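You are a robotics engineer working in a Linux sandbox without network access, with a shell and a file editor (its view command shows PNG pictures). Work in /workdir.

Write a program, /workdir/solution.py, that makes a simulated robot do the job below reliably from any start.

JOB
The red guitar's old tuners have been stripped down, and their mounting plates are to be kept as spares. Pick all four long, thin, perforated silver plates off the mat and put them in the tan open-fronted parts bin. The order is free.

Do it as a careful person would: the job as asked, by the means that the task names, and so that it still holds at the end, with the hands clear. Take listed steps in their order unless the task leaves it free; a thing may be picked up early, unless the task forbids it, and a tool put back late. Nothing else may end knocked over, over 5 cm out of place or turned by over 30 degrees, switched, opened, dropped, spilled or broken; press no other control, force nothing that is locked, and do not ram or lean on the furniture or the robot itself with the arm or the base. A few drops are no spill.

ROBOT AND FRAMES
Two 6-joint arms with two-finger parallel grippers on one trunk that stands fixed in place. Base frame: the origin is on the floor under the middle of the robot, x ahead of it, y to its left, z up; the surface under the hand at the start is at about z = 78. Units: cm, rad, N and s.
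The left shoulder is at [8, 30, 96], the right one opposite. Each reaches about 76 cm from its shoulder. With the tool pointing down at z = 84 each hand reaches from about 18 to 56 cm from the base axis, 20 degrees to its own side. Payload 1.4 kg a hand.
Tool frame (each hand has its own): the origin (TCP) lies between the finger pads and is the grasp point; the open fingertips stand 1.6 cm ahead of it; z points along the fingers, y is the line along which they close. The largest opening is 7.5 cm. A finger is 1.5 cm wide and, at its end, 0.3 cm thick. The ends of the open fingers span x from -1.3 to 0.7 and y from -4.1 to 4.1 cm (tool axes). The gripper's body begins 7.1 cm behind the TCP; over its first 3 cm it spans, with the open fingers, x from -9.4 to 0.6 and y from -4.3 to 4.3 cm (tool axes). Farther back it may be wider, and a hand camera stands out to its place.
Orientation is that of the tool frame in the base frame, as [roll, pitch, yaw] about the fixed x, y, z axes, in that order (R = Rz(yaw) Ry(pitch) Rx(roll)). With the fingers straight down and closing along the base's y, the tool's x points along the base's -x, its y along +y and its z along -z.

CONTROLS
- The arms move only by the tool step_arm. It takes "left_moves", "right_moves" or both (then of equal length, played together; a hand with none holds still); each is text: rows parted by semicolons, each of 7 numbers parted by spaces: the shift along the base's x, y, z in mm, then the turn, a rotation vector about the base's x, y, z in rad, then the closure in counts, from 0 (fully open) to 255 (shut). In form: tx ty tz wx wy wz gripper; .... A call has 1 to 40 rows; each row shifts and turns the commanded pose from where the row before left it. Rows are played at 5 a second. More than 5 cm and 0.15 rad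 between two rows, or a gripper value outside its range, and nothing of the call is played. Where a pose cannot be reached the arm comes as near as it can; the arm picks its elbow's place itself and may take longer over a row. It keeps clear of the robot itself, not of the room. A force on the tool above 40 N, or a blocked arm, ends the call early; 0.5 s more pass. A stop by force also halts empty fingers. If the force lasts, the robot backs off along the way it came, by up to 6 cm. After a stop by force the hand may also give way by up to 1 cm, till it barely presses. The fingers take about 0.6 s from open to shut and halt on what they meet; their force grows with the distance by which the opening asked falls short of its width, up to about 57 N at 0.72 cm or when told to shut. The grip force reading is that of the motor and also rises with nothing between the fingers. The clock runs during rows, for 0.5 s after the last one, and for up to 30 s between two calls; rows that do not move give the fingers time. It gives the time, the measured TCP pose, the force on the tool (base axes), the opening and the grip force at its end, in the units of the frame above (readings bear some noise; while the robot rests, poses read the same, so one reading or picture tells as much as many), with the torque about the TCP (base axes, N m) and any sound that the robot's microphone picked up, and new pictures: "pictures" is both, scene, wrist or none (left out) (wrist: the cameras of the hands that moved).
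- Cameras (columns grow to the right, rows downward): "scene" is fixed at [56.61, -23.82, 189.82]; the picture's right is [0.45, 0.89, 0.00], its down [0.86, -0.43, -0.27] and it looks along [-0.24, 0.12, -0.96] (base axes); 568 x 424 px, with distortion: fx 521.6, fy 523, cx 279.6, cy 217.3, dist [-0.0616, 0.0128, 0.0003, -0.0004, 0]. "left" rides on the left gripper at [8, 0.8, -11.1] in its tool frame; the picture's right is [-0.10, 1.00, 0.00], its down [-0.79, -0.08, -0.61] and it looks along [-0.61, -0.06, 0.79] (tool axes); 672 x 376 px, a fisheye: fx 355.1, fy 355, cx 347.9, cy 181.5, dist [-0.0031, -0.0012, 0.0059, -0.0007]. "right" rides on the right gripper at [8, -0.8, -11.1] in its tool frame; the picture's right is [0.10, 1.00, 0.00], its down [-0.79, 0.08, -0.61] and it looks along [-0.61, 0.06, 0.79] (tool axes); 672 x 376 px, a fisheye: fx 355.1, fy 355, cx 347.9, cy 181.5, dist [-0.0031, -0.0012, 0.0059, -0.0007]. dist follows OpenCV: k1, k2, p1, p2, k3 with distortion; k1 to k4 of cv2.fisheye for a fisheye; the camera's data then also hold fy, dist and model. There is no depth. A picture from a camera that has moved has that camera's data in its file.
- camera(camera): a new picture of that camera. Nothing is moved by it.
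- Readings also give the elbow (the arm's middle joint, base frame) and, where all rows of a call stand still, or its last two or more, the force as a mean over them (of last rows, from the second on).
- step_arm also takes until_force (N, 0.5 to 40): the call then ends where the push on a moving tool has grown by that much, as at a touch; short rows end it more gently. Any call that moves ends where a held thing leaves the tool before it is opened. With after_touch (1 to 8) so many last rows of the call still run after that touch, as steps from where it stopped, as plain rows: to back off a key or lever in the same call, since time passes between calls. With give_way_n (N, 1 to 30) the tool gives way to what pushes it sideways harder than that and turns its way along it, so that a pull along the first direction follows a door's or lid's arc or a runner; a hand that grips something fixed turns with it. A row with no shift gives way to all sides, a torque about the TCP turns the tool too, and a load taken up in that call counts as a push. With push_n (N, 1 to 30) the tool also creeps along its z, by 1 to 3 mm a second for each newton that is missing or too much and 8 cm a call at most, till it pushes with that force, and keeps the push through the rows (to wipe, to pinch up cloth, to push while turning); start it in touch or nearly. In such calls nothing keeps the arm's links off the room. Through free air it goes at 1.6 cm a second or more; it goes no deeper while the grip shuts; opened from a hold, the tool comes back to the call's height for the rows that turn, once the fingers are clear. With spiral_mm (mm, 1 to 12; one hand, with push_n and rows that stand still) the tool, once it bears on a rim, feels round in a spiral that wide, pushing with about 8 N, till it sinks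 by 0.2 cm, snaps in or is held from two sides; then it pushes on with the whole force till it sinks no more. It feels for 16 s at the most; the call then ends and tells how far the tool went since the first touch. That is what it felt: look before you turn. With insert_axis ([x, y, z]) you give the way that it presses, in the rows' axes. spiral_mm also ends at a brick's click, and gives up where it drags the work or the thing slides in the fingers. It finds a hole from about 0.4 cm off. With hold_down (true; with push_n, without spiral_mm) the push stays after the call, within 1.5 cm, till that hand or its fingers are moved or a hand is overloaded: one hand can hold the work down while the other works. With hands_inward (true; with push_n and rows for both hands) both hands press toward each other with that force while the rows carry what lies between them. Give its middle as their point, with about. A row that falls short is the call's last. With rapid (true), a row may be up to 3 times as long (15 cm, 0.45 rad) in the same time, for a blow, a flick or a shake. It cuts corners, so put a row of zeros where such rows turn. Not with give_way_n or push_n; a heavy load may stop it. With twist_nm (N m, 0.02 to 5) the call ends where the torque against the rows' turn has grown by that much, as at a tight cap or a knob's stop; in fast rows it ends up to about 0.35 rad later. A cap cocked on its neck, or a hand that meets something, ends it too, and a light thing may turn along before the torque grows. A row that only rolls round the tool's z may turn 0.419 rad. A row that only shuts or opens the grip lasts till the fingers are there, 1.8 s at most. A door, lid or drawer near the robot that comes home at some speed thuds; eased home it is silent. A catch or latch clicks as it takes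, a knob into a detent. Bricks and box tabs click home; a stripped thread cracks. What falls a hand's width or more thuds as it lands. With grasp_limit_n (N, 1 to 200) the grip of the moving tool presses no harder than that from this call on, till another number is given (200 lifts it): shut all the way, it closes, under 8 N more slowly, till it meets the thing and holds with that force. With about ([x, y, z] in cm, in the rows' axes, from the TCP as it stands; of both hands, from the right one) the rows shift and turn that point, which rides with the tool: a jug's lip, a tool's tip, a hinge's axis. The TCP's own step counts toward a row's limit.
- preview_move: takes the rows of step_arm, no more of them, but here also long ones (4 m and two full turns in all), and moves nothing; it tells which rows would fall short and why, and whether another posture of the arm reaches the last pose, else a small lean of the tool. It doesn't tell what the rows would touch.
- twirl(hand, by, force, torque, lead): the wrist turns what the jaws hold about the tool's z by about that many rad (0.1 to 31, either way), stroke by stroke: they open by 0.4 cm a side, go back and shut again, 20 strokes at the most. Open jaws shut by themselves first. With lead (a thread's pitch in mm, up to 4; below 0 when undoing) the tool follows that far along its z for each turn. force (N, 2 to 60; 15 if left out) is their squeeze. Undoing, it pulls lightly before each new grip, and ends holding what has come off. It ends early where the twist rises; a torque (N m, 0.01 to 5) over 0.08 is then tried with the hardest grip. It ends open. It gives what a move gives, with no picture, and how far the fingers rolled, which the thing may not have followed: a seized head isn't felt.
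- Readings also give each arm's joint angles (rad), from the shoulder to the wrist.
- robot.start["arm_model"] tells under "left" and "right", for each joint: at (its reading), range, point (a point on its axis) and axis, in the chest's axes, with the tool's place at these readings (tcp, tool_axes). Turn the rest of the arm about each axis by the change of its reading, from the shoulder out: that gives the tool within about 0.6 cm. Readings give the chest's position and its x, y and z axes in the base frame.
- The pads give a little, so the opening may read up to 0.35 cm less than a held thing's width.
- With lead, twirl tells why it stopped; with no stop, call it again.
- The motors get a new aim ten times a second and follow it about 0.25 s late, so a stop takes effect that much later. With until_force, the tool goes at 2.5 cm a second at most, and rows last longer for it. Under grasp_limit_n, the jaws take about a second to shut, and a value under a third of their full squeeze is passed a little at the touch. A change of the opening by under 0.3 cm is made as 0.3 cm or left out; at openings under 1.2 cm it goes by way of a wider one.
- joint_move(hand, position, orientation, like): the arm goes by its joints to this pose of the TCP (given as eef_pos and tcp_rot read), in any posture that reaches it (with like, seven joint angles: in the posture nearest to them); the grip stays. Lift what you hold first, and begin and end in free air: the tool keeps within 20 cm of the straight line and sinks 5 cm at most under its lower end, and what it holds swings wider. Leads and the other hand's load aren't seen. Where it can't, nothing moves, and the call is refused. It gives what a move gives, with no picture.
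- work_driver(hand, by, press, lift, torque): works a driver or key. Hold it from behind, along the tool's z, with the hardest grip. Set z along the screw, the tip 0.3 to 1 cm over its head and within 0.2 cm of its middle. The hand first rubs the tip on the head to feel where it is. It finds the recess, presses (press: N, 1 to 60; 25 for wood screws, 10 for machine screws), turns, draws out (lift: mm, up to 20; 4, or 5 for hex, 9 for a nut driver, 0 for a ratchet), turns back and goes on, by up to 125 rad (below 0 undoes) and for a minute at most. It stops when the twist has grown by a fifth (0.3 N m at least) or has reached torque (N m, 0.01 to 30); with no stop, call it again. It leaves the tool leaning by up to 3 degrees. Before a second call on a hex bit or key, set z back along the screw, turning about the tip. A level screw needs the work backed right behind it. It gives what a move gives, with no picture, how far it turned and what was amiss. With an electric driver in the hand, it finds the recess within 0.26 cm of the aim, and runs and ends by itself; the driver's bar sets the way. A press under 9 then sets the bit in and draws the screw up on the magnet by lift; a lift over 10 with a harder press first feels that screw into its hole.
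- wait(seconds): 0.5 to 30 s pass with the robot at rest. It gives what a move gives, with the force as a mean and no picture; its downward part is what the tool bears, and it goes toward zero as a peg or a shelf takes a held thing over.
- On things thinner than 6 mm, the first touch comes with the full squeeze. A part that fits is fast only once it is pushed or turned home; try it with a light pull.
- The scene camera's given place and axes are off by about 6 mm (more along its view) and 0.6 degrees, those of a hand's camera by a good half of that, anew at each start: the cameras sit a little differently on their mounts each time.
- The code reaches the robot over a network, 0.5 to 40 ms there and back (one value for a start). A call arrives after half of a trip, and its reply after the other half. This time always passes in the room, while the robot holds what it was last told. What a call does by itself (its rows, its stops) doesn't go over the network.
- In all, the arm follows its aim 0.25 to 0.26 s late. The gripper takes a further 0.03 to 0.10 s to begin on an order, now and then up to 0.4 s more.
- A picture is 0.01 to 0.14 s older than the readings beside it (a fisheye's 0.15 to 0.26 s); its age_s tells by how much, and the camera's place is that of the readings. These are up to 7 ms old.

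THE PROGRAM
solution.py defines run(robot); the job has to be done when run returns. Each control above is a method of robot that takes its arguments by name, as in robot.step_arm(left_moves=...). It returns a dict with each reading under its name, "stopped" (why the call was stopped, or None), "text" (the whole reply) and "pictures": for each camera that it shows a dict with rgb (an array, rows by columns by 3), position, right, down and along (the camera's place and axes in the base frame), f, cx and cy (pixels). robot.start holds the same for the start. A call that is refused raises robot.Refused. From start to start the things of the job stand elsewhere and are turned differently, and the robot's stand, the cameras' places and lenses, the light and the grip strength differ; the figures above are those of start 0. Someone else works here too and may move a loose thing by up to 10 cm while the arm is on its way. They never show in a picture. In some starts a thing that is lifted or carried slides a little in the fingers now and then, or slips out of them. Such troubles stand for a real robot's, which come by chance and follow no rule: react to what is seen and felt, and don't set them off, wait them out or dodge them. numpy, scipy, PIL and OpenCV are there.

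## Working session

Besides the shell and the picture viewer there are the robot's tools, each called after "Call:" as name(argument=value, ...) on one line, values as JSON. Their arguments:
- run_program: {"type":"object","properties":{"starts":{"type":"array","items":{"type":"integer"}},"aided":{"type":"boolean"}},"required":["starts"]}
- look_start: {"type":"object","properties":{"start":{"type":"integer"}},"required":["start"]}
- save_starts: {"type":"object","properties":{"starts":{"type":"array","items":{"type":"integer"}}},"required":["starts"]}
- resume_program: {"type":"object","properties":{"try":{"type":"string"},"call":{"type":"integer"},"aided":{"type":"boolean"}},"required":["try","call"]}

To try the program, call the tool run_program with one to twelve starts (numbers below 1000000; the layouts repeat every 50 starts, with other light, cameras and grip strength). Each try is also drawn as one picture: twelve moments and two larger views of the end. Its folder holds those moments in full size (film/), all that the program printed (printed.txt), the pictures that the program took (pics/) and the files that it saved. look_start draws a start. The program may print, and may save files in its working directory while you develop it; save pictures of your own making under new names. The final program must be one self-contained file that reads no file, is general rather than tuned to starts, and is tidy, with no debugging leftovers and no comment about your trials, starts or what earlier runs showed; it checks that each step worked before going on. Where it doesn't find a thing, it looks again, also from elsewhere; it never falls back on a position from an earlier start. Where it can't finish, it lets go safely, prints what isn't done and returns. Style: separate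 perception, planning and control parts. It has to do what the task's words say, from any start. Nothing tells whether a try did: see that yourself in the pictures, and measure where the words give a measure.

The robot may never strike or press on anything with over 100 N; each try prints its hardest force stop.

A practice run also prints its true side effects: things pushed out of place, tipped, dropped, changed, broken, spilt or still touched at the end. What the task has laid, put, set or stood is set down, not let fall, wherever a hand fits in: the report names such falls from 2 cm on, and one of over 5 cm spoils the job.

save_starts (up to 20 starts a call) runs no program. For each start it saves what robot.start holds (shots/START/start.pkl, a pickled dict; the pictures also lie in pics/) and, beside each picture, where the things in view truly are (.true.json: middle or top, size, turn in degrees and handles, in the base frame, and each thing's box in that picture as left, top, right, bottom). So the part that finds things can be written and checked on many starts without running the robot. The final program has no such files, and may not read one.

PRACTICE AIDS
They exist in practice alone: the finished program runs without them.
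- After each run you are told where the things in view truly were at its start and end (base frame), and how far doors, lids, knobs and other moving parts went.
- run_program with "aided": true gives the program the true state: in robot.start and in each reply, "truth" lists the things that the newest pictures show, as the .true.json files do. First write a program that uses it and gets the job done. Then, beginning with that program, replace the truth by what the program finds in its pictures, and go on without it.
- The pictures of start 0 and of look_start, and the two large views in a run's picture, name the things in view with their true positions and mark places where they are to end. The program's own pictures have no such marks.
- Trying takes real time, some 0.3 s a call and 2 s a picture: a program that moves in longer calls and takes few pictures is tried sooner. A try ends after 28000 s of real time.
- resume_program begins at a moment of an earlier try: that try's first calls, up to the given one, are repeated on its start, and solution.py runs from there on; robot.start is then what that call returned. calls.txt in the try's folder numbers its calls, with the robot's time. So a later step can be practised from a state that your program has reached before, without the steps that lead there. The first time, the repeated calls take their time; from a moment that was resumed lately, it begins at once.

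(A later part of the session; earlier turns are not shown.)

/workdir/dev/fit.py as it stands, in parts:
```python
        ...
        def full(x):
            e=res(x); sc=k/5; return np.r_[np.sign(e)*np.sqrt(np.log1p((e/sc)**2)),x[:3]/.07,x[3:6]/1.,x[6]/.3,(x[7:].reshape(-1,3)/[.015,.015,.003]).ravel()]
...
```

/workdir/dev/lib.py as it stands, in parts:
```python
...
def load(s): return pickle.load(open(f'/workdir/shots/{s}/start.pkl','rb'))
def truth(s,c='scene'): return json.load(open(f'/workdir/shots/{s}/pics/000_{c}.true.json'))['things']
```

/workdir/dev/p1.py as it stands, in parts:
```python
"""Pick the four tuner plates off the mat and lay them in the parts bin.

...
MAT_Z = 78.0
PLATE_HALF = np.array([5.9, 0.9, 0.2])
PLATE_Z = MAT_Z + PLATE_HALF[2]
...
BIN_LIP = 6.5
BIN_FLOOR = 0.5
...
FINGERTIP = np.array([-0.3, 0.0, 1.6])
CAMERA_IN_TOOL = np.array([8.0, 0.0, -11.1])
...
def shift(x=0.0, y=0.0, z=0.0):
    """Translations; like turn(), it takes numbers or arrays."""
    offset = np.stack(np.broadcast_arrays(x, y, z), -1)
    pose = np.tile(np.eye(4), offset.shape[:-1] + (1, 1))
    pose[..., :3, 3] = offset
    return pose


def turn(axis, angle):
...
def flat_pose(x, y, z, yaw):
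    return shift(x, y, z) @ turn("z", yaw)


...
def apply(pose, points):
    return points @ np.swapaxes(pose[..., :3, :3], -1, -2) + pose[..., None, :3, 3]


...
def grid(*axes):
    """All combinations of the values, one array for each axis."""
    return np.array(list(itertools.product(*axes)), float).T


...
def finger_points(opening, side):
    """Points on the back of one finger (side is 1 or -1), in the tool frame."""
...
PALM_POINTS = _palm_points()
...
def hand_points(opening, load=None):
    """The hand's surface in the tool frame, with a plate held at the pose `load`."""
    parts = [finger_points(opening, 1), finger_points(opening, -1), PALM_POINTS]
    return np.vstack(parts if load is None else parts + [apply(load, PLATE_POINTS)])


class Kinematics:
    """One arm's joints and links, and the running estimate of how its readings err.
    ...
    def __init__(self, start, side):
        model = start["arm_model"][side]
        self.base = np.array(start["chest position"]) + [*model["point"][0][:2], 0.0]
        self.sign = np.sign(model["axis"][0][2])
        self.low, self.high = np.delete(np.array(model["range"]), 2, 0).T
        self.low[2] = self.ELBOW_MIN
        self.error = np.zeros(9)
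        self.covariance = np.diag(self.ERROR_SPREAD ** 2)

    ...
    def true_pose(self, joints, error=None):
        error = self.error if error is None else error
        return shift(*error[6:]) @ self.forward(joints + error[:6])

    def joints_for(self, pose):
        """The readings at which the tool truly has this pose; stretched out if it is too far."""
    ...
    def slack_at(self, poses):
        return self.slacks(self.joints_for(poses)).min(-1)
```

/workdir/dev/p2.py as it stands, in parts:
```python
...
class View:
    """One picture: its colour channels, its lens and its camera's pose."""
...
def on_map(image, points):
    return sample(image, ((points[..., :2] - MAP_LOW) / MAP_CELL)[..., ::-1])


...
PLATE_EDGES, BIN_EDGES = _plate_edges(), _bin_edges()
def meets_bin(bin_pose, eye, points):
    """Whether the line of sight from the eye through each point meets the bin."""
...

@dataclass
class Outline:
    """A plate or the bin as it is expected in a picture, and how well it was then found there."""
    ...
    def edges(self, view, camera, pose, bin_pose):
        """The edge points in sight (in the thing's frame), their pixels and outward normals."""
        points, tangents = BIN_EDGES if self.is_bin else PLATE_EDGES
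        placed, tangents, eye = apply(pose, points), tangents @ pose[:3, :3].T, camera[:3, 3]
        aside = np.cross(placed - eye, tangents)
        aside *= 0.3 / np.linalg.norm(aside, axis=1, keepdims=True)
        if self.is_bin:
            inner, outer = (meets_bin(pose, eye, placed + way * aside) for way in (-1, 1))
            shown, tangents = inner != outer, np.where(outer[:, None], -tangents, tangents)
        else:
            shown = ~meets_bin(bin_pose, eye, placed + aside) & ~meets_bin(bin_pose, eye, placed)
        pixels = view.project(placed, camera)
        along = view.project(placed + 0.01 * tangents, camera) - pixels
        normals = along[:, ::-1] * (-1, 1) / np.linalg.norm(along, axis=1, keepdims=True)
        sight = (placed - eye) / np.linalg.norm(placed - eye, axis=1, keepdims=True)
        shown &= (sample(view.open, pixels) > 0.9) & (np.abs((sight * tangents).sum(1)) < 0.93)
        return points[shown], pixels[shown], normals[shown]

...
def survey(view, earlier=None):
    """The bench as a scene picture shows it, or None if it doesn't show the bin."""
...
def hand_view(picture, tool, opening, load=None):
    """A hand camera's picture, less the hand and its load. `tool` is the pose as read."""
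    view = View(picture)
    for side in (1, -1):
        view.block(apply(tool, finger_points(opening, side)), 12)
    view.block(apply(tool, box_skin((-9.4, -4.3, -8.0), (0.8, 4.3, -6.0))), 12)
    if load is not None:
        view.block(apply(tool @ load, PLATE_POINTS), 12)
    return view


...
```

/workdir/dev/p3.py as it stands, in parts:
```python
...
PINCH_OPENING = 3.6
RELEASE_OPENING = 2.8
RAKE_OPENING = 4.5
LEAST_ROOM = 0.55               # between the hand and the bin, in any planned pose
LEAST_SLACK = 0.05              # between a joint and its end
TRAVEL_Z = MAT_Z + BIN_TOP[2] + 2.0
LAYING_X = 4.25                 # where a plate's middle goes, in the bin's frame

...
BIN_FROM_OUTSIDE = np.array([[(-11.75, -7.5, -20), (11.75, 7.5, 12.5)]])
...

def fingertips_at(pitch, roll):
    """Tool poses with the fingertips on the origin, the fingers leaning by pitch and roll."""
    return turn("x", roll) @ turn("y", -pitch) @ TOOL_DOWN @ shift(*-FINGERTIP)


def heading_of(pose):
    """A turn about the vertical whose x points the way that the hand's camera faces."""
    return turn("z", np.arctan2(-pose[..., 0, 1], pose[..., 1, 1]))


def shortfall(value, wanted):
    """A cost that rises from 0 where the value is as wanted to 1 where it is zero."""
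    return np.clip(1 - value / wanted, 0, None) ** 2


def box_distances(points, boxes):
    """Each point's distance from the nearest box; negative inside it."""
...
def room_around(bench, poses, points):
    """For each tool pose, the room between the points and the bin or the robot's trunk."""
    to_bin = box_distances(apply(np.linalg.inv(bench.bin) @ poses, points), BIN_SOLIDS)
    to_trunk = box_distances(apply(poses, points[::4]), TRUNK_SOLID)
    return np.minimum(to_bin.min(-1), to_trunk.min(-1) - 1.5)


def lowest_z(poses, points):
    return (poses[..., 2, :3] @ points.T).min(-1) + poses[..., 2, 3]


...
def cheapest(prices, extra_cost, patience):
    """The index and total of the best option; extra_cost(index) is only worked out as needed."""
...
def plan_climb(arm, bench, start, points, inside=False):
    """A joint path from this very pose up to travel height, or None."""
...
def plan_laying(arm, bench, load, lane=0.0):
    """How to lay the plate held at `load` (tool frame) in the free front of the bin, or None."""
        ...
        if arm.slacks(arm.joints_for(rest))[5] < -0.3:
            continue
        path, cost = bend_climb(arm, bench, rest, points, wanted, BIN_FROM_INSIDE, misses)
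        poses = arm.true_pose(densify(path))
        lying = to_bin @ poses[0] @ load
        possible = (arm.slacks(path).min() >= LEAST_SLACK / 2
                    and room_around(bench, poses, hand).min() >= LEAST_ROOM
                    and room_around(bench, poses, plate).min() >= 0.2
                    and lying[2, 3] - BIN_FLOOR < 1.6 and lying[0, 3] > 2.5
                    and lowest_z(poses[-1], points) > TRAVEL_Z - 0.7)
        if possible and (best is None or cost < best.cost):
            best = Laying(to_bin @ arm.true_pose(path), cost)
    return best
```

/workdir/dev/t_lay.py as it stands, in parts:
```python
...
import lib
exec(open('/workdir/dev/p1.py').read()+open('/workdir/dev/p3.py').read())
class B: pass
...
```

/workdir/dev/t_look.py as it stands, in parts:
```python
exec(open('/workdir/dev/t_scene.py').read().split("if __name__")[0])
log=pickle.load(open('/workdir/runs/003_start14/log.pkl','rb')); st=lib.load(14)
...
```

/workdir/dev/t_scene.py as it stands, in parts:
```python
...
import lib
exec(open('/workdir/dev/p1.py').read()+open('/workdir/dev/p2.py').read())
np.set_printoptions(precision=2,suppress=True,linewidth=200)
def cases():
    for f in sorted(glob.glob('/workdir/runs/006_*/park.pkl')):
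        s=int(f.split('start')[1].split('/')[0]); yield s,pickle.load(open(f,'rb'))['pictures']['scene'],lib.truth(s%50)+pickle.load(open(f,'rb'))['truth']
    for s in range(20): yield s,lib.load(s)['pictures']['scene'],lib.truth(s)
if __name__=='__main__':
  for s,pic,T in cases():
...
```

```bash
cd /workdir; python3 - <<'EOF'
s=open('dev/p1.py').read()
s=s.replace('''        model = start["arm_model"][side]
''','''        model = start["arm_model"][side]
        self.side = side
''')
open('dev/p1.py','w').write(s)

s=open('dev/p2.py').read()
s=s.replace('''        if self.is_bin:
            inner, outer = (meets''','''        sight = (placed - eye) / np.linalg.norm(placed - eye, axis=1, keepdims=True)
        if self.is_bin:
            inner, outer = (meets''').replace('''~meets_bin(bin_pose, eye, placed)
''','''~meets_bin(bin_pose, eye, placed)
            shown &= sight[:, 2] < -0.35        # at a grazing angle a plate mirrors the room
''').replace('''        sight = (placed - eye) / np.linalg.norm(placed - eye, axis=1, keepdims=True)
        shown &= (sample''','''        shown &= (sample''').replace("finger_points(opening, side)), 12)","finger_points(opening, side)), 14)")
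open('dev/p2.py','w').write(s)

s=open('dev/p3.py').read()
a=s.index("@dataclass\nclass Touch"); b=s.index("def fingertips_at")
s=s[:a]+s[b:]
a=s.index("def heading_of"); b=s.index("def shortfall")
s=s[:a]+'''def grip_pose(along, pitch, roll=0.0, end=0.0):
    """The tool's pose in a pinched plate's frame."""
    return turn("z", end) @ shift(along, 0, -PLATE_HALF[2]) @ fingertips_at(pitch, roll)


'''+s[b:]
s=s.replace('''                    and lying[2, 3] - BIN_FLOOR < 1.6 and lying[0, 3] > 2.5
''','''                    and lying[2, 3] - BIN_FLOOR < 1.6 and 2.5 < lying[0, 3] < 6.0
                    and abs(lying[1, 3]) < 4.0 and cost < 12.0
''')
s=s.replace('''LAYING_X = 4.25  ''','''NEAR_HEIGHT = 1.3               # the fingertips stop this far over the mat for a last look
RESTAGE_COST = 6.0              # of setting a plate down on the mat to take it another way
LAYING_X = 4.25  ''')
s+='''

def laying_cost(arm, bench, along, pitch):
    key = arm.side, along, pitch
    if key not in bench.layings:
        laying = plan_laying(arm, bench, np.linalg.inv(grip_pose(along, pitch)))
        bench.layings[key] = laying.cost if laying else np.inf
    return bench.layings[key]


# ---- Going down to the mat --------------------------------------------------

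ALONGS = (-3.6, -1.8, 0.0, 1.8, 3.6)            # between the plate's notches
PITCHES = np.radians((-16, -8, 0, 8, 16, 25, 33, 40))


@dataclass
class Touch:
    """A hand's way down to a plate's place on the mat. Tool poses are in that plate's frame."""
    side: str
    plate: np.ndarray
    opening: float
    down: np.ndarray            # with the fingertips on the mat
    way: np.ndarray             # from just over that, up to travel height
    cost: float
    stroke: np.ndarray = None   # for raking: the poses that the fingertips then slide through


def standing_costs(arm, bench, poses, opening, others):
    """What speaks against each of these poses with the fingertips on the mat; inf rules it out."""
    costs = np.full(len(poses), np.inf)
    slack = np.minimum(arm.slack_at(poses), arm.slack_at(shift(z=NEAR_HEIGHT) @ poses))
    usable = (slack >= LEAST_SLACK) & (lowest_z(poses, PALM_POINTS) > MAT_Z + 1.5)
    if not usable.any():
        return costs
    poses, points = poses[usable], hand_points(opening)
    room = room_around(bench, poses, points)
    placed = apply(poses, points)
    crowding = shortfall(on_map(bench.bulky_room, placed), 2.0) * (placed[..., 2] < MAT_Z + 5.5)
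    cost = 4 * shortfall(slack[usable], 0.22) + 14 * shortfall(room, 2.5) + 6 * crowding.max(1)
    tips = placed[:, points[:, 2] > 0.5]
    for other in others:
        gap = box_distances(apply(np.linalg.inv(other), tips), np.array([(-PLATE_HALF, PLATE_HALF)]))
        cost += 5 * shortfall(gap.min(1), 0.8)
    costs[usable] = np.where(room >= LEAST_ROOM, cost, np.inf)
    return costs


def way_up(arm, bench, down, opening, load=None):
    """Tool poses from just over a pose on the mat up to travel height, or None."""
    path = plan_climb(arm, bench, shift(z=NEAR_HEIGHT) @ down, hand_points(opening, load))
    return None if path is None else arm.true_pose(path)


def choose_touch(arms, bench, plates, downs, opening, prices, onward_cost, load=None):
    """The cheapest of these options that has a clear way down. prices is arms by options."""
    plates, found = np.broadcast_to(plates, downs.shape), {}

    def extra_cost(index):
        arm, option = arms[index // len(downs)], index % len(downs)
        total = prices.flat[index] + onward_cost(arm, option)
        if total >= min((touch.cost for touch in found.values()), default=np.inf):
            return np.inf
        way = way_up(arm, bench, plates[option] @ downs[option], opening, load)
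        if way is None:
            return np.inf
        found[index] = Touch(arm.side, plates[option], opening, downs[option],
                             np.linalg.inv(plates[option]) @ way, total)
        return total - prices.flat[index]

    index, _ = cheapest(prices.ravel(), extra_cost, 400)
    return (None, None) if index is None else (found[index], index % len(downs))


def repeat_costs(arm, poses, failures):
    """A cost for resembling poses at which this arm has come away empty."""
    costs = np.zeros(len(poses))
    for side, pose in failures:
        apart = np.linalg.norm(poses[:, :3] - pose[:3], axis=1) @ (1.5, 1.5, 1.5, 0.3)
        costs += 2.5 * np.exp(-apart ** 2 / 2) * (side == arm.side)
    return costs


def plan_pinch(arms, bench, plate, others, failures=()):
    """The best way to pinch this plate with its onward way in mind, or None."""
    along, pitch, roll, end = grid(ALONGS, PITCHES, np.radians((-4, 0, 4)), (0, np.pi))
    grips = grip_pose(along, pitch, roll, end)
    manner = 0.3 * (along / 3.6) ** 2 + 0.8 * ((pitch - 0.15) / 0.5) ** 4 + 7 * np.abs(roll)
    prices = np.array([manner + standing_costs(arm, bench, plate @ grips, PINCH_OPENING, others)
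                       + repeat_costs(arm, plate @ grips, failures) for arm in arms])
    touch, _ = choose_touch(
        arms, bench, plate, grips, PINCH_OPENING, prices,
        lambda arm, k: min(laying_cost(arm, bench, along[k], pitch[k]), RESTAGE_COST))
    return touch


def lying_costs(bench, plates, others):
    """What speaks against leaving a plate at each of these places; inf rules it out."""
    spine = apply(plates, np.c_[np.linspace(-5.5, 5.5, 6), np.zeros((6, 2))])
    bare = on_map(bench.bare_room, spine).min(-1)
    gap = box_distances(apply(np.linalg.inv(bench.bin), spine), BIN_FROM_OUTSIDE).min(-1)
    for other in others:
        box = np.array([(-PLATE_HALF, PLATE_HALF)])
        gap = np.minimum(gap, box_distances(apply(np.linalg.inv(other), spine), box).min(-1))
    costs = 6 * shortfall(bare, 3.0) + 4 * shortfall(gap, 5.0)
    return np.where(gap > 1.5, costs, np.inf)


def plan_rake(arms, bench, plate, others, failures=()):
    """The best way to draw this plate sideways with two fingertips, to where it can be pinched."""
    way, length, twist = grid((1, -1), (3.5, 6.5), (-0.5, 0.0, 0.5))
    share = np.linspace(0, 1, 7)[:, None]
    slides = shift(y=share * way * (length + 1.0)) @ turn("z", share * twist)
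    results = plate @ shift(y=way * (length - 0.5)) @ turn("z", twist)
    result_costs, pinch_costs = lying_costs(bench, results, others), {}

    def onward_cost(_, option):
        k = stroke[option]
        if k not in pinch_costs:
            pinch = plan_pinch(arms, bench, results[k], others)
            pinch_costs[k] = pinch.cost if pinch else 25.0
        return pinch_costs[k]

    stroke, along, facing, pitch = grid(range(len(way)), (-1.2, 0, 1.2), (np.pi / 2, -np.pi / 2),
                                        np.radians((-28, -18, -8, 5, 18, 28, 36)))
    stroke = stroke.astype(int)
    downs = (shift(along, -1.9 * way[stroke], -PLATE_HALF[2]) @ turn("z", facing)
             @ fingertips_at(pitch, 0.0))
    manner = (3.0 + result_costs[stroke] + 0.08 * length[stroke] + 1.5 * np.abs(twist[stroke])
              + 0.3 * np.abs(along) + (pitch / 0.6) ** 2)
    prices = np.array([
        manner + repeat_costs(arm, plate @ downs, failures) + np.maximum(*(
            standing_costs(arm, bench, plate @ slides[moment, stroke] @ downs, RAKE_OPENING, others)
            for moment in (0, -1))) for arm in arms])
    touch, option = choose_touch(arms, bench, plate, downs, RAKE_OPENING, prices, onward_cost)
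    return touch and replace(touch, stroke=slides[1:, stroke[option]] @ touch.down)


def plan_next(arms, bench, failures):
    """The easiest next thing to do with any plate on the mat, or None."""
    def best(planner):
        touches = [planner(arms, bench, plate, bench.plates[:k] + bench.plates[k + 1:], failures)
                   for k, plate in enumerate(bench.plates)]
        return min(filter(None, touches), key=lambda touch: touch.cost, default=None)

    pinch = best(plan_pinch)
    rake = best(plan_rake) if pinch is None or pinch.cost > 6.5 else None
    return min(filter(None, (pinch, rake)), key=lambda touch: touch.cost, default=None)


def plan_staging(arms, arm, bench, load):
    """Where to set the held plate down on the mat, so that it can be taken better, or None."""
    x, y, yaw = grid(np.arange(26, 62, 3), np.arange(-45, 46, 3), np.arange(24) * np.pi / 12)
    places = flat_pose(x, y, PLATE_Z, yaw)
    grip = np.linalg.inv(load)
    prices = 2 * lying_costs(bench, places, bench.plates)
    prices += 0.04 * np.linalg.norm(places[:, :3, 3] - bench.bin[:3, 3], axis=1)
    usable = (prices < 4.0) & (arm.slack_at(places @ grip) >= LEAST_SLACK)
    places, prices = places[usable], prices[usable]

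    next_grips = sorted(((laying_cost(other, bench, along, pitch), k, along, pitch)
                         for k, other in enumerate(arms) for along in ALONGS for pitch in PITCHES))
    outlook = np.full(len(places), 2 * RESTAGE_COST)
    for cost, k, along, pitch in next_grips[:8]:
        for end in (0, np.pi):
            poses = places @ grip_pose(along, pitch, 0, end)
            outlook = np.minimum(outlook, cost + 4 * shortfall(arms[k].slack_at(poses), 0.22))
    prices = prices + 4 * shortfall(arm.slack_at(places @ grip), 0.22) + outlook
    chosen = np.argsort(prices)[:300]
    places, outlook = places[chosen], outlook[chosen]
    prices = prices[chosen] + standing_costs(arm, bench, places @ grip, RELEASE_OPENING, bench.plates)

    def onward_cost(_, option):
        pinch = plan_pinch(arms, bench, places[option], bench.plates)
        return max((pinch.cost if pinch else 25.0) - outlook[option] - 1.5, 0.0)

    touch, _ = choose_touch([arm], bench, places, np.broadcast_to(grip, places.shape),
                            RELEASE_OPENING, prices[None], onward_cost, load)
    return touch


# ---- Looking with a hand's camera -------------------------------------------

def in_sight(poses, points):
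    """For each tool pose, which points its camera has in view beside the fingers."""
    x, y, z = np.moveaxis(apply(np.linalg.inv(poses), points) - CAMERA_IN_TOOL, -1, 0)
    ahead, aside = np.arctan2(-x, z), np.abs(np.arctan2(y, np.hypot(x, z)))
    return (ahead > 0.25) & (ahead < np.minimum(0.42 + 0.7 * aside, 0.9)) & (aside < 0.65)


def plan_look(arm, bench, subjects):
    """The posture, above all things, from which the camera sees most of these sets of points."""
    x, y, z, heading, pitch = grid(np.arange(24, 66, 5), np.arange(-50, 51, 6), TRAVEL_Z + np.array(
        (3, 8)), np.arange(-6, 7) * np.pi / 8, (-0.2, 0.05, 0.3, 0.55))
    poses = flat_pose(x, y, z, heading) @ fingertips_at(pitch, 0.0)
    poses = poses[arm.slack_at(poses) > 0.15]
    sights = [in_sight(poses, points) for points in subjects]

    def worth(index):
        eye = apply(poses[index], CAMERA_IN_TOOL[None])[0]
        total = 0.0
        for points, sight in zip(subjects, sights):
            seen = sight[index] & ((points[:, 2] > MAT_Z + 1) | ~meets_bin(bench.bin, eye, points))
            total += np.sqrt(seen @ np.clip(30 / np.linalg.norm(points - eye, axis=1), 0, 1) ** 2
                             / len(points))
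        return total

    promising = np.argsort(-sum(np.sqrt(sight.mean(1)) for sight in sights))[:400]
    joints = arm.joints_for(poses[promising])
    strain = 0.15 * np.abs(joints[:, 5]) + 0.2 * np.abs(joints[:, 4] - np.pi / 2)
    return joints[np.argmax([worth(index) for index in promising] - strain)]


def landmarks(bench):
    """Points on the bin's rim and on each plate."""
    rim = apply(bench.bin, BIN_EDGES[0][BIN_EDGES[0][:, 2] > BIN_LIP][::4])
    return [rim, rim] + [apply(plate, PLATE_EDGES[0][::12]) for plate in bench.plates]
'''
open('dev/p3.py','w').write(s)
EOF
cat > dev/t_plan.py <<'EOF'
exec(open('/workdir/dev/t_scene.py').read().split("if __name__")[0]); exec(open('/workdir/dev/p3.py').read())
def bench_for(s):
    st=lib.load(s); T=lib.truth(s); f=glob.glob('/workdir/runs/006_start%d/park.pkl'%(s+50))
    pic=pickle.load(open(f[0],'rb'))['pictures']['scene'] if f else st['pictures']['scene']
    b=survey(View(pic)); TT=T+lib.truth(s,'left')+lib.truth(s,'right')
    for t in TT:
        if t['name']=='tuner plate' and not any(np.linalg.norm(p[:2,3]-t['centre'][:2])<3 for p in b.plates): b.plates.append(flat_pose(*t['centre'],np.radians(t['yaw'])))
    if not f: b.bulky_room[:]=9; b.bare_room[:]=9
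    return b,[Kinematics(st,h) for h in('left','right')]
def describe(t,b):
    if t is None: return 'NONE'
    d=t.down; tip=apply(d,FINGERTIP[None])[0]; flip=-d[0,0] if t.stroke is None else 1
    pitch=np.degrees(np.arctan2(-d[2,0],-d[2,2]))
    return '%s%s c%.1f s%.1f p%.0f room%.1f'%(t.side[0],'' if t.stroke is None else ' RAKE',t.cost,tip[0]*np.sign(flip),pitch,room_around(b,(t.plate@d)[None],hand_points(t.opening))[0])
if __name__=='__main__':
  for s in map(int,sys.argv[1:]):
    b,arms=bench_for(s); t0=time.time(); o=[]
    for k,p in enumerate(b.plates):
        ot=b.plates[:k]+b.plates[k+1:]; t=plan_pinch(arms,b,p,ot); txt=describe(t,b)
        if t is None or t.cost>6.5: txt+=' / '+describe(plan_rake(arms,b,p,ot),b)
        if t is not None:
            arm=arms[t.side=='right']; L=plan_laying(arm,b,np.linalg.inv(t.down))
            if L is None or L.cost>RESTAGE_COST:
                g=plan_staging(arms,arm,replace(b,plates=ot),np.linalg.inv(t.down)); txt+=' STAGE '+(str(g.plate[:2,3])+' -> '+describe(plan_pinch(arms,b,g.plate,ot),b) if g else 'NONE')
        o.append(txt)
    print(s,' | '.join(o),'%.0fs'%(time.time()-t0),flush=True)
EOF
export OMP_NUM_THREADS=1 OPENBLAS_NUM_THREADS=1; (python3 dev/t_plan.py 0 1 2 3 4 5 6 7 8 9 > /tmp/a.txt 2>&1 &  python3 dev/t_plan.py 10 11 12 13 14 15 16 17 18 19 > /tmp/b.txt 2>&1; wait); cat /tmp/a.txt /tmp/b.txt
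```

```text
0 r c0.9 s1.8 p-8 room2.6 | r c0.6 s-0.0 p8 room8.2 | r c0.6 s0.0 p8 room3.6 | r c1.7 s1.8 p-8 room2.2 3s
1 r c4.0 s-3.6 p8 room1.6 | l c4.9 s1.8 p40 room7.2 | r c2.2 s-3.6 p-0 room2.4 | r c1.1 s-1.8 p-0 room2.7 3s
2 r c0.8 s1.8 p16 room5.2 | r c0.9 s-0.0 p25 room5.4 | l c0.7 s-0.0 p25 room4.4 | l c0.7 s0.0 p16 room8.3 2s
3 l c0.7 s-1.8 p16 room3.4 | l c0.6 s0.0 p8 room7.3 | r c1.3 s-0.0 p25 room2.7 | r c10.0 s-0.0 p33 room0.6 / r RAKE c5.9 s0.0 p-28 room2.0 2s
4 r c4.5 s3.6 p40 room3.8 | l c2.5 s3.6 p33 room2.2 | NONE / l RAKE c34.7 s-1.2 p36 room4.5 | l c1.1 s1.8 p16 room11.3 4s
5 l c1.5 s1.8 p25 room2.3 | l c1.4 s1.8 p25 room13.8 | r c1.8 s-3.6 p8 room3.1 | r c1.8 s-3.6 p8 room2.8 3s
6 r c0.7 s-0.0 p25 room3.2 | r c0.7 s0.0 p25 room6.2 | r c0.7 s0.0 p25 room7.7 | l c1.7 s3.6 p33 room4.0 6s
7 l c0.7 s-0.0 p8 room2.9 | r c0.6 s-0.0 p16 room2.9 | l c0.8 s0.0 p-8 room3.3 | r c0.6 s-0.0 p8 room3.6 3s
8 r c1.1 s0.0 p25 room4.7 | l c0.7 s1.8 p-0 room3.1 | l c2.3 s1.8 p-8 room2.5 | l c0.6 s-0.0 p8 room3.0 1s
9 l c1.1 s1.8 p25 room3.2 | l c6.0 s-3.6 p16 room3.7 | l c9.8 s3.6 p40 room2.2 / r RAKE c15.2 s-1.2 p36 room2.6 | l c6.7 s1.8 p8 room2.6 / r RAKE c11.4 s0.0 p5 room7.4 | r c16.1 s3.6 p16 room1.3 / r RAKE c17.0 s-1.2 p36 room1.0 STAGE [29.  6.] -> l c1.1 s1.8 p25 room4.2 | l c5.9 s0.0 p8 room2.9 4s
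10 r c2.6 s-1.8 p25 room1.9 | l c1.6 s3.6 p25 room3.2 | r c0.6 s0.0 p16 room2.5 | r c0.7 s0.0 p8 room3.4 3s
11 r c12.3 s3.6 p33 room1.1 / r RAKE c7.7 s0.0 p-28 room3.4 STAGE [32. 12.] -> l c1.1 s1.8 p25 room3.2 | l c0.9 s1.8 p16 room3.1 | l c0.9 s1.8 p16 room4.5 | l c0.9 s1.8 p16 room3.3 9s
12 r c1.7 s0.0 p25 room7.5 | r c0.6 s0.0 p16 room3.1 | l c1.0 s1.8 p-8 room3.2 | l c0.6 s0.0 p8 room12.9 2s
13 r c1.2 s-1.8 p-0 room2.3 | NONE / NONE | l c1.1 s1.8 p25 room2.6 | r c1.2 s-3.6 p-0 room2.3 3s
14 l c1.2 s-1.8 p25 room2.6 | r c1.0 s-1.8 p-0 room2.1 | r c0.7 s-1.8 p8 room2.5 | l c0.6 s0.0 p16 room15.9 2s
15 r c6.5 s-1.8 p33 room3.8 STAGE [44. -6.] -> l c2.5 s3.6 p33 room2.5 | l c2.2 s3.6 p33 room5.4 | l c2.2 s3.6 p33 room9.4 | l c2.9 s3.6 p40 room6.6 5s
16 r c1.2 s-3.6 p-0 room2.2 | l c3.7 s3.6 p40 room5.3 | r c4.5 s1.8 p40 room5.5 | l c1.0 s1.8 p16 room5.0 3s
17 r c2.6 s-1.8 p33 room2.5 | l c0.7 s-1.8 p16 room2.7 | r c0.6 s0.0 p16 room2.7 | l c0.6 s-0.0 p16 room8.2 2s
18 NONE / l RAKE c14.7 s1.2 p-8 room0.8 | r c0.9 s-1.8 p16 room2.8 | l c1.0 s-0.0 p25 room2.1 | l c0.6 s-0.0 p8 room5.0 3s
19 NONE / r RAKE c14.1 s-1.2 p-28 room0.6 | l c2.9 s-1.8 p-8 room1.8 | l c7.4 s-1.8 p33 room1.1 / l RAKE c4.8 s0.0 p-28 room2.2 | l c0.6 s-0.0 p16 room12.7 1s
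```

```bash
cd /workdir
python3 - <<'EOF'
import sys; sys.path.insert(0,'/workdir/dev')
import lib, numpy as np
for s in range(20):
    T=lib.truth(s)+lib.truth(s,'left')+lib.truth(s,'right'); b=[t for t in T if t['name']=='parts bin'][0]
    P={tuple(t['centre'][:2]):t['yaw'] for t in T if t['name']=='tuner plate'}
    for (x,y),a in P.items():
        r=min(np.hypot(x-6,y-30),np.hypot(x-6,y+30)); sy=30 if np.hypot(x-6,y-30)==r else -30
        if r>54: print(s,'plate',x,y,a,'r %.1f'%r,'off radial %.0f'%((a-np.degrees(np.arctan2(y-sy,x-6))+90)%180-90),'bin',b['centre'][:2],b['yaw']-90)
EOF
```

```text
1 plate 62.7 6.1 169.0 r 61.5 off radial 12 bin [44.5, -9.0] -14.0
2 plate 62.0 -19.1 176.0 r 57.1 off radial -15 bin [49.9, -0.5] -187.0
3 plate 61.2 -11.8 -13.0 r 58.1 off radial -31 bin [45.8, 4.1] -186.0
4 plate 59.8 -12.5 -16.0 r 56.6 off radial -34 bin [51.5, 5.2] 7.0
4 plate 68.1 22.8 -143.0 r 62.5 off radial 44 bin [51.5, 5.2] 7.0
8 plate 61.6 -12.9 -172.0 r 58.2 off radial -9 bin [44.0, 1.2] -172.0
11 plate 59.4 -10.4 -10.0 r 56.9 off radial -30 bin [50.6, 7.1] -81.0
13 plate 63.7 7.2 -146.0 r 62.0 off radial 56 bin [42.9, -2.7] 4.0
15 plate 64.6 -14.9 17.0 r 60.5 off radial 3 bin [54.8, 4.5] -24.0
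16 plate 65.5 -15.7 26.0 r 61.2 off radial 12 bin [41.5, -4.6] -3.0
16 plate 62.2 9.9 176.0 r 59.7 off radial 16 bin [41.5, -4.6] -3.0
18 plate 60.1 22.9 139.0 r 54.6 off radial -34 bin [48.0, 7.0] -180.0
```

```bash
cd /workdir; python3 - <<'EOF'
s=open('dev/p3.py').read()
a=s.index("def plan_rake"); b=s.index("def plan_next")
s=s[:a]+'''def pushed(contact, direction, length):
    """Where a plate ends, in its own frame, that a fingertip pushes straight at one point."""
    gyration, yaw = PLATE_HALF[0] ** 2 / 3, 0.0
    for _ in range(10):
        x, y, _ = turn("z", yaw)[:3, :3] @ contact
        yaw += length / 10 * (x * direction[1] - y * direction[0]) / (gyration + x * x + y * y)
    return shift(*(contact + length * direction)) @ turn("z", yaw) @ shift(*-contact)


def plan_rake(arms, bench, plate, others, failures=()):
    """The best way to slide this plate with shut fingertips, to where it can be pinched."""
    strokes = [(np.array([along, -way * PLATE_HALF[1], 0]), np.array([0, way, 0]), length)
               for along in (-3.6, 0, 3.6) for way in (1, -1) for length in (3.5, 6.0)]
    strokes += [(np.array([-way * PLATE_HALF[0], 0, 0]), np.array([way, 0, 0]), length)
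                for way in (1, -1) for length in (4.0, 8.0)]
    results = plate @ np.array([pushed(*stroke) for stroke in strokes])
    result_costs, pinch_costs = lying_costs(bench, results, others), {}

    def onward_cost(_, option):
        k = which[option]
        if k not in pinch_costs:
            pinch = plan_pinch(arms, bench, results[k], others)
            pinch_costs[k] = pinch.cost if pinch else 20 + 2 * reach_of(arms, results[k])
        return pinch_costs[k]

    which, heading, pitch, roll = grid(
        np.flatnonzero(result_costs < np.inf), np.arange(16) * np.pi / 8,
        np.radians((-26, -14, 0, 14, 28, 40)), np.radians((-22, -12, 0, 12, 22)))
    which = which.astype(int)
    if not len(which):
        return None
    contact, direction, length = (np.array(values)[which] for values in zip(*strokes))
    downs = (shift(*(contact - RAKE_GAP * direction - (0, 0, PLATE_HALF[2])).T)
             @ turn("z", heading) @ fingertips_at(pitch, roll))
    slides = (length + RAKE_GAP - 0.2)[:, None] * direction
    manner = (3.0 + result_costs[which] + 0.08 * length + 0.15 * np.abs(contact[:, 0])
              + (pitch / 0.6) ** 2 + (roll / 0.4) ** 2)
    prices = np.array([
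        manner + repeat_costs(arm, plate @ downs, failures) + np.maximum(*(
            standing_costs(arm, bench, plate @ poses, 0.0, others, 1.5)
            for poses in (downs, shift(*slides.T) @ downs))) for arm in arms])
    touch, option = choose_touch(arms, bench, plate, downs, 0.0, prices, onward_cost)
    return touch and replace(touch, slide=slides[option])


def reach_of(arms, plate):
    """How far the plate lies from the nearer shoulder, as a share of an arm's length."""
    return min(np.linalg.norm(plate[:3, 3] - arm.base) for arm in arms) / 76


'''+s[b:]
s=s.replace("RAKE_OPENING = 4.5\n","RAKE_GAP = 1.15                 # raking fingertips come down this far from the plate's edge\n")
s=s.replace("    stroke: np.ndarray = None   # for raking: the poses that the fingertips then slide through","    slide: np.ndarray = None    # for raking: how the fingertips then move")
s=s.replace("def standing_costs(arm, bench, poses, opening, others):","def standing_costs(arm, bench, poses, opening, others, wanted_room=2.5):")
s=s.replace("    cost = 4 * shortfall(slack[usable], 0.22) + 14 * shortfall(room, 2.5) + 6 * crowding.max(1)\n","""    cost = (4 * shortfall(slack[usable], 0.22) + 14 * shortfall(room, wanted_room)
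            + 6 * crowding.max(1))
""")
open('dev/p3.py','w').write(s)
s=open('dev/t_plan.py').read()
s=s.replace("t.stroke","t.slide").replace("<3 for","<4 for").replace("    return '%s%s c","    if t.slide is not None: return '%s RAKE c%.1f at %s by %s lean %s room %.1f'%(t.side[0],t.cost,tip[:2].round(1),t.slide[:2].round(1),np.degrees([-d[:2,2]@t.slide[:2]/np.linalg.norm(t.slide),np.arctan2(-d[2,0],-d[2,2]),d[2,1]]).round(),room_around(b,(t.plate@d)[None],hand_points(t.opening))[0])\n    return '%s%s c")
open('dev/t_plan.py','w').write(s)
EOF
export OMP_NUM_THREADS=1 OPENBLAS_NUM_THREADS=1; (python3 dev/t_plan.py 3 4 9  > /tmp/a.txt 2>&1 &  python3 dev/t_plan.py 11 13 18 19 > /tmp/b.txt 2>&1; wait); cat /tmp/a.txt /tmp/b.txt
```

```text
3 l c0.7 s-1.8 p16 room3.4 | l c0.6 s0.0 p8 room7.3 | r c1.3 s-0.0 p25 room2.7 | r c10.0 s-0.0 p33 room0.6 / r RAKE c4.3 at [-0. -2.] by [0.  4.4] lean [ 13. -14.   0.] room 1.5 2s
4 r c4.5 s3.6 p40 room3.8 | l c2.5 s3.6 p33 room2.2 | NONE / l RAKE c7.8 at [-3.6 -2. ] by [0. 7.] lean [34. 40.  0.] room 2.1 | l c1.1 s1.8 p16 room11.3 3s
9 l c1.1 s1.8 p25 room3.2 | l c6.0 s-3.6 p16 room3.7 | l c3.6 s3.6 p40 room2.0 | l c2.0 s1.8 p8 room2.7 3s
11 r c12.3 s3.6 p33 room1.1 / r RAKE c6.3 at [-0. -2.] by [0.  4.4] lean [ 8. -0. 21.] room 3.1 STAGE [32. 12.] -> l c1.1 s1.8 p25 room3.2 | l c0.9 s1.8 p16 room3.1 | l c0.9 s1.8 p16 room4.5 | l c0.9 s1.8 p16 room3.3 8s
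13 r c1.2 s-1.8 p-0 room2.3 | NONE / l RAKE c9.3 at [-3.6 -2. ] by [0. 7.] lean [37. 40.  0.] room 1.4 | l c1.1 s1.8 p25 room2.6 | r c1.2 s-3.6 p-0 room2.3 3s
18 NONE / r RAKE c6.3 at [-0. -2.] by [0. 7.] lean [ 13. -14.   0.] room 0.9 | r c0.9 s-1.8 p16 room2.8 | l c1.0 s-0.0 p25 room2.1 | l c0.6 s-0.0 p8 room5.0 3s
19 NONE / r RAKE c10.8 at [ 0. -2.] by [0. 7.] lean [29. 40. 21.] room 0.7 | l c2.9 s-1.8 p-8 room1.8 | l c7.4 s-1.8 p33 room1.1 / l RAKE c4.1 at [0. 2.] by [ 0.  -4.4] lean [ 14. -14.   0.] room 1.8 | l c0.6 s-0.0 p16 room12.7 2s
```

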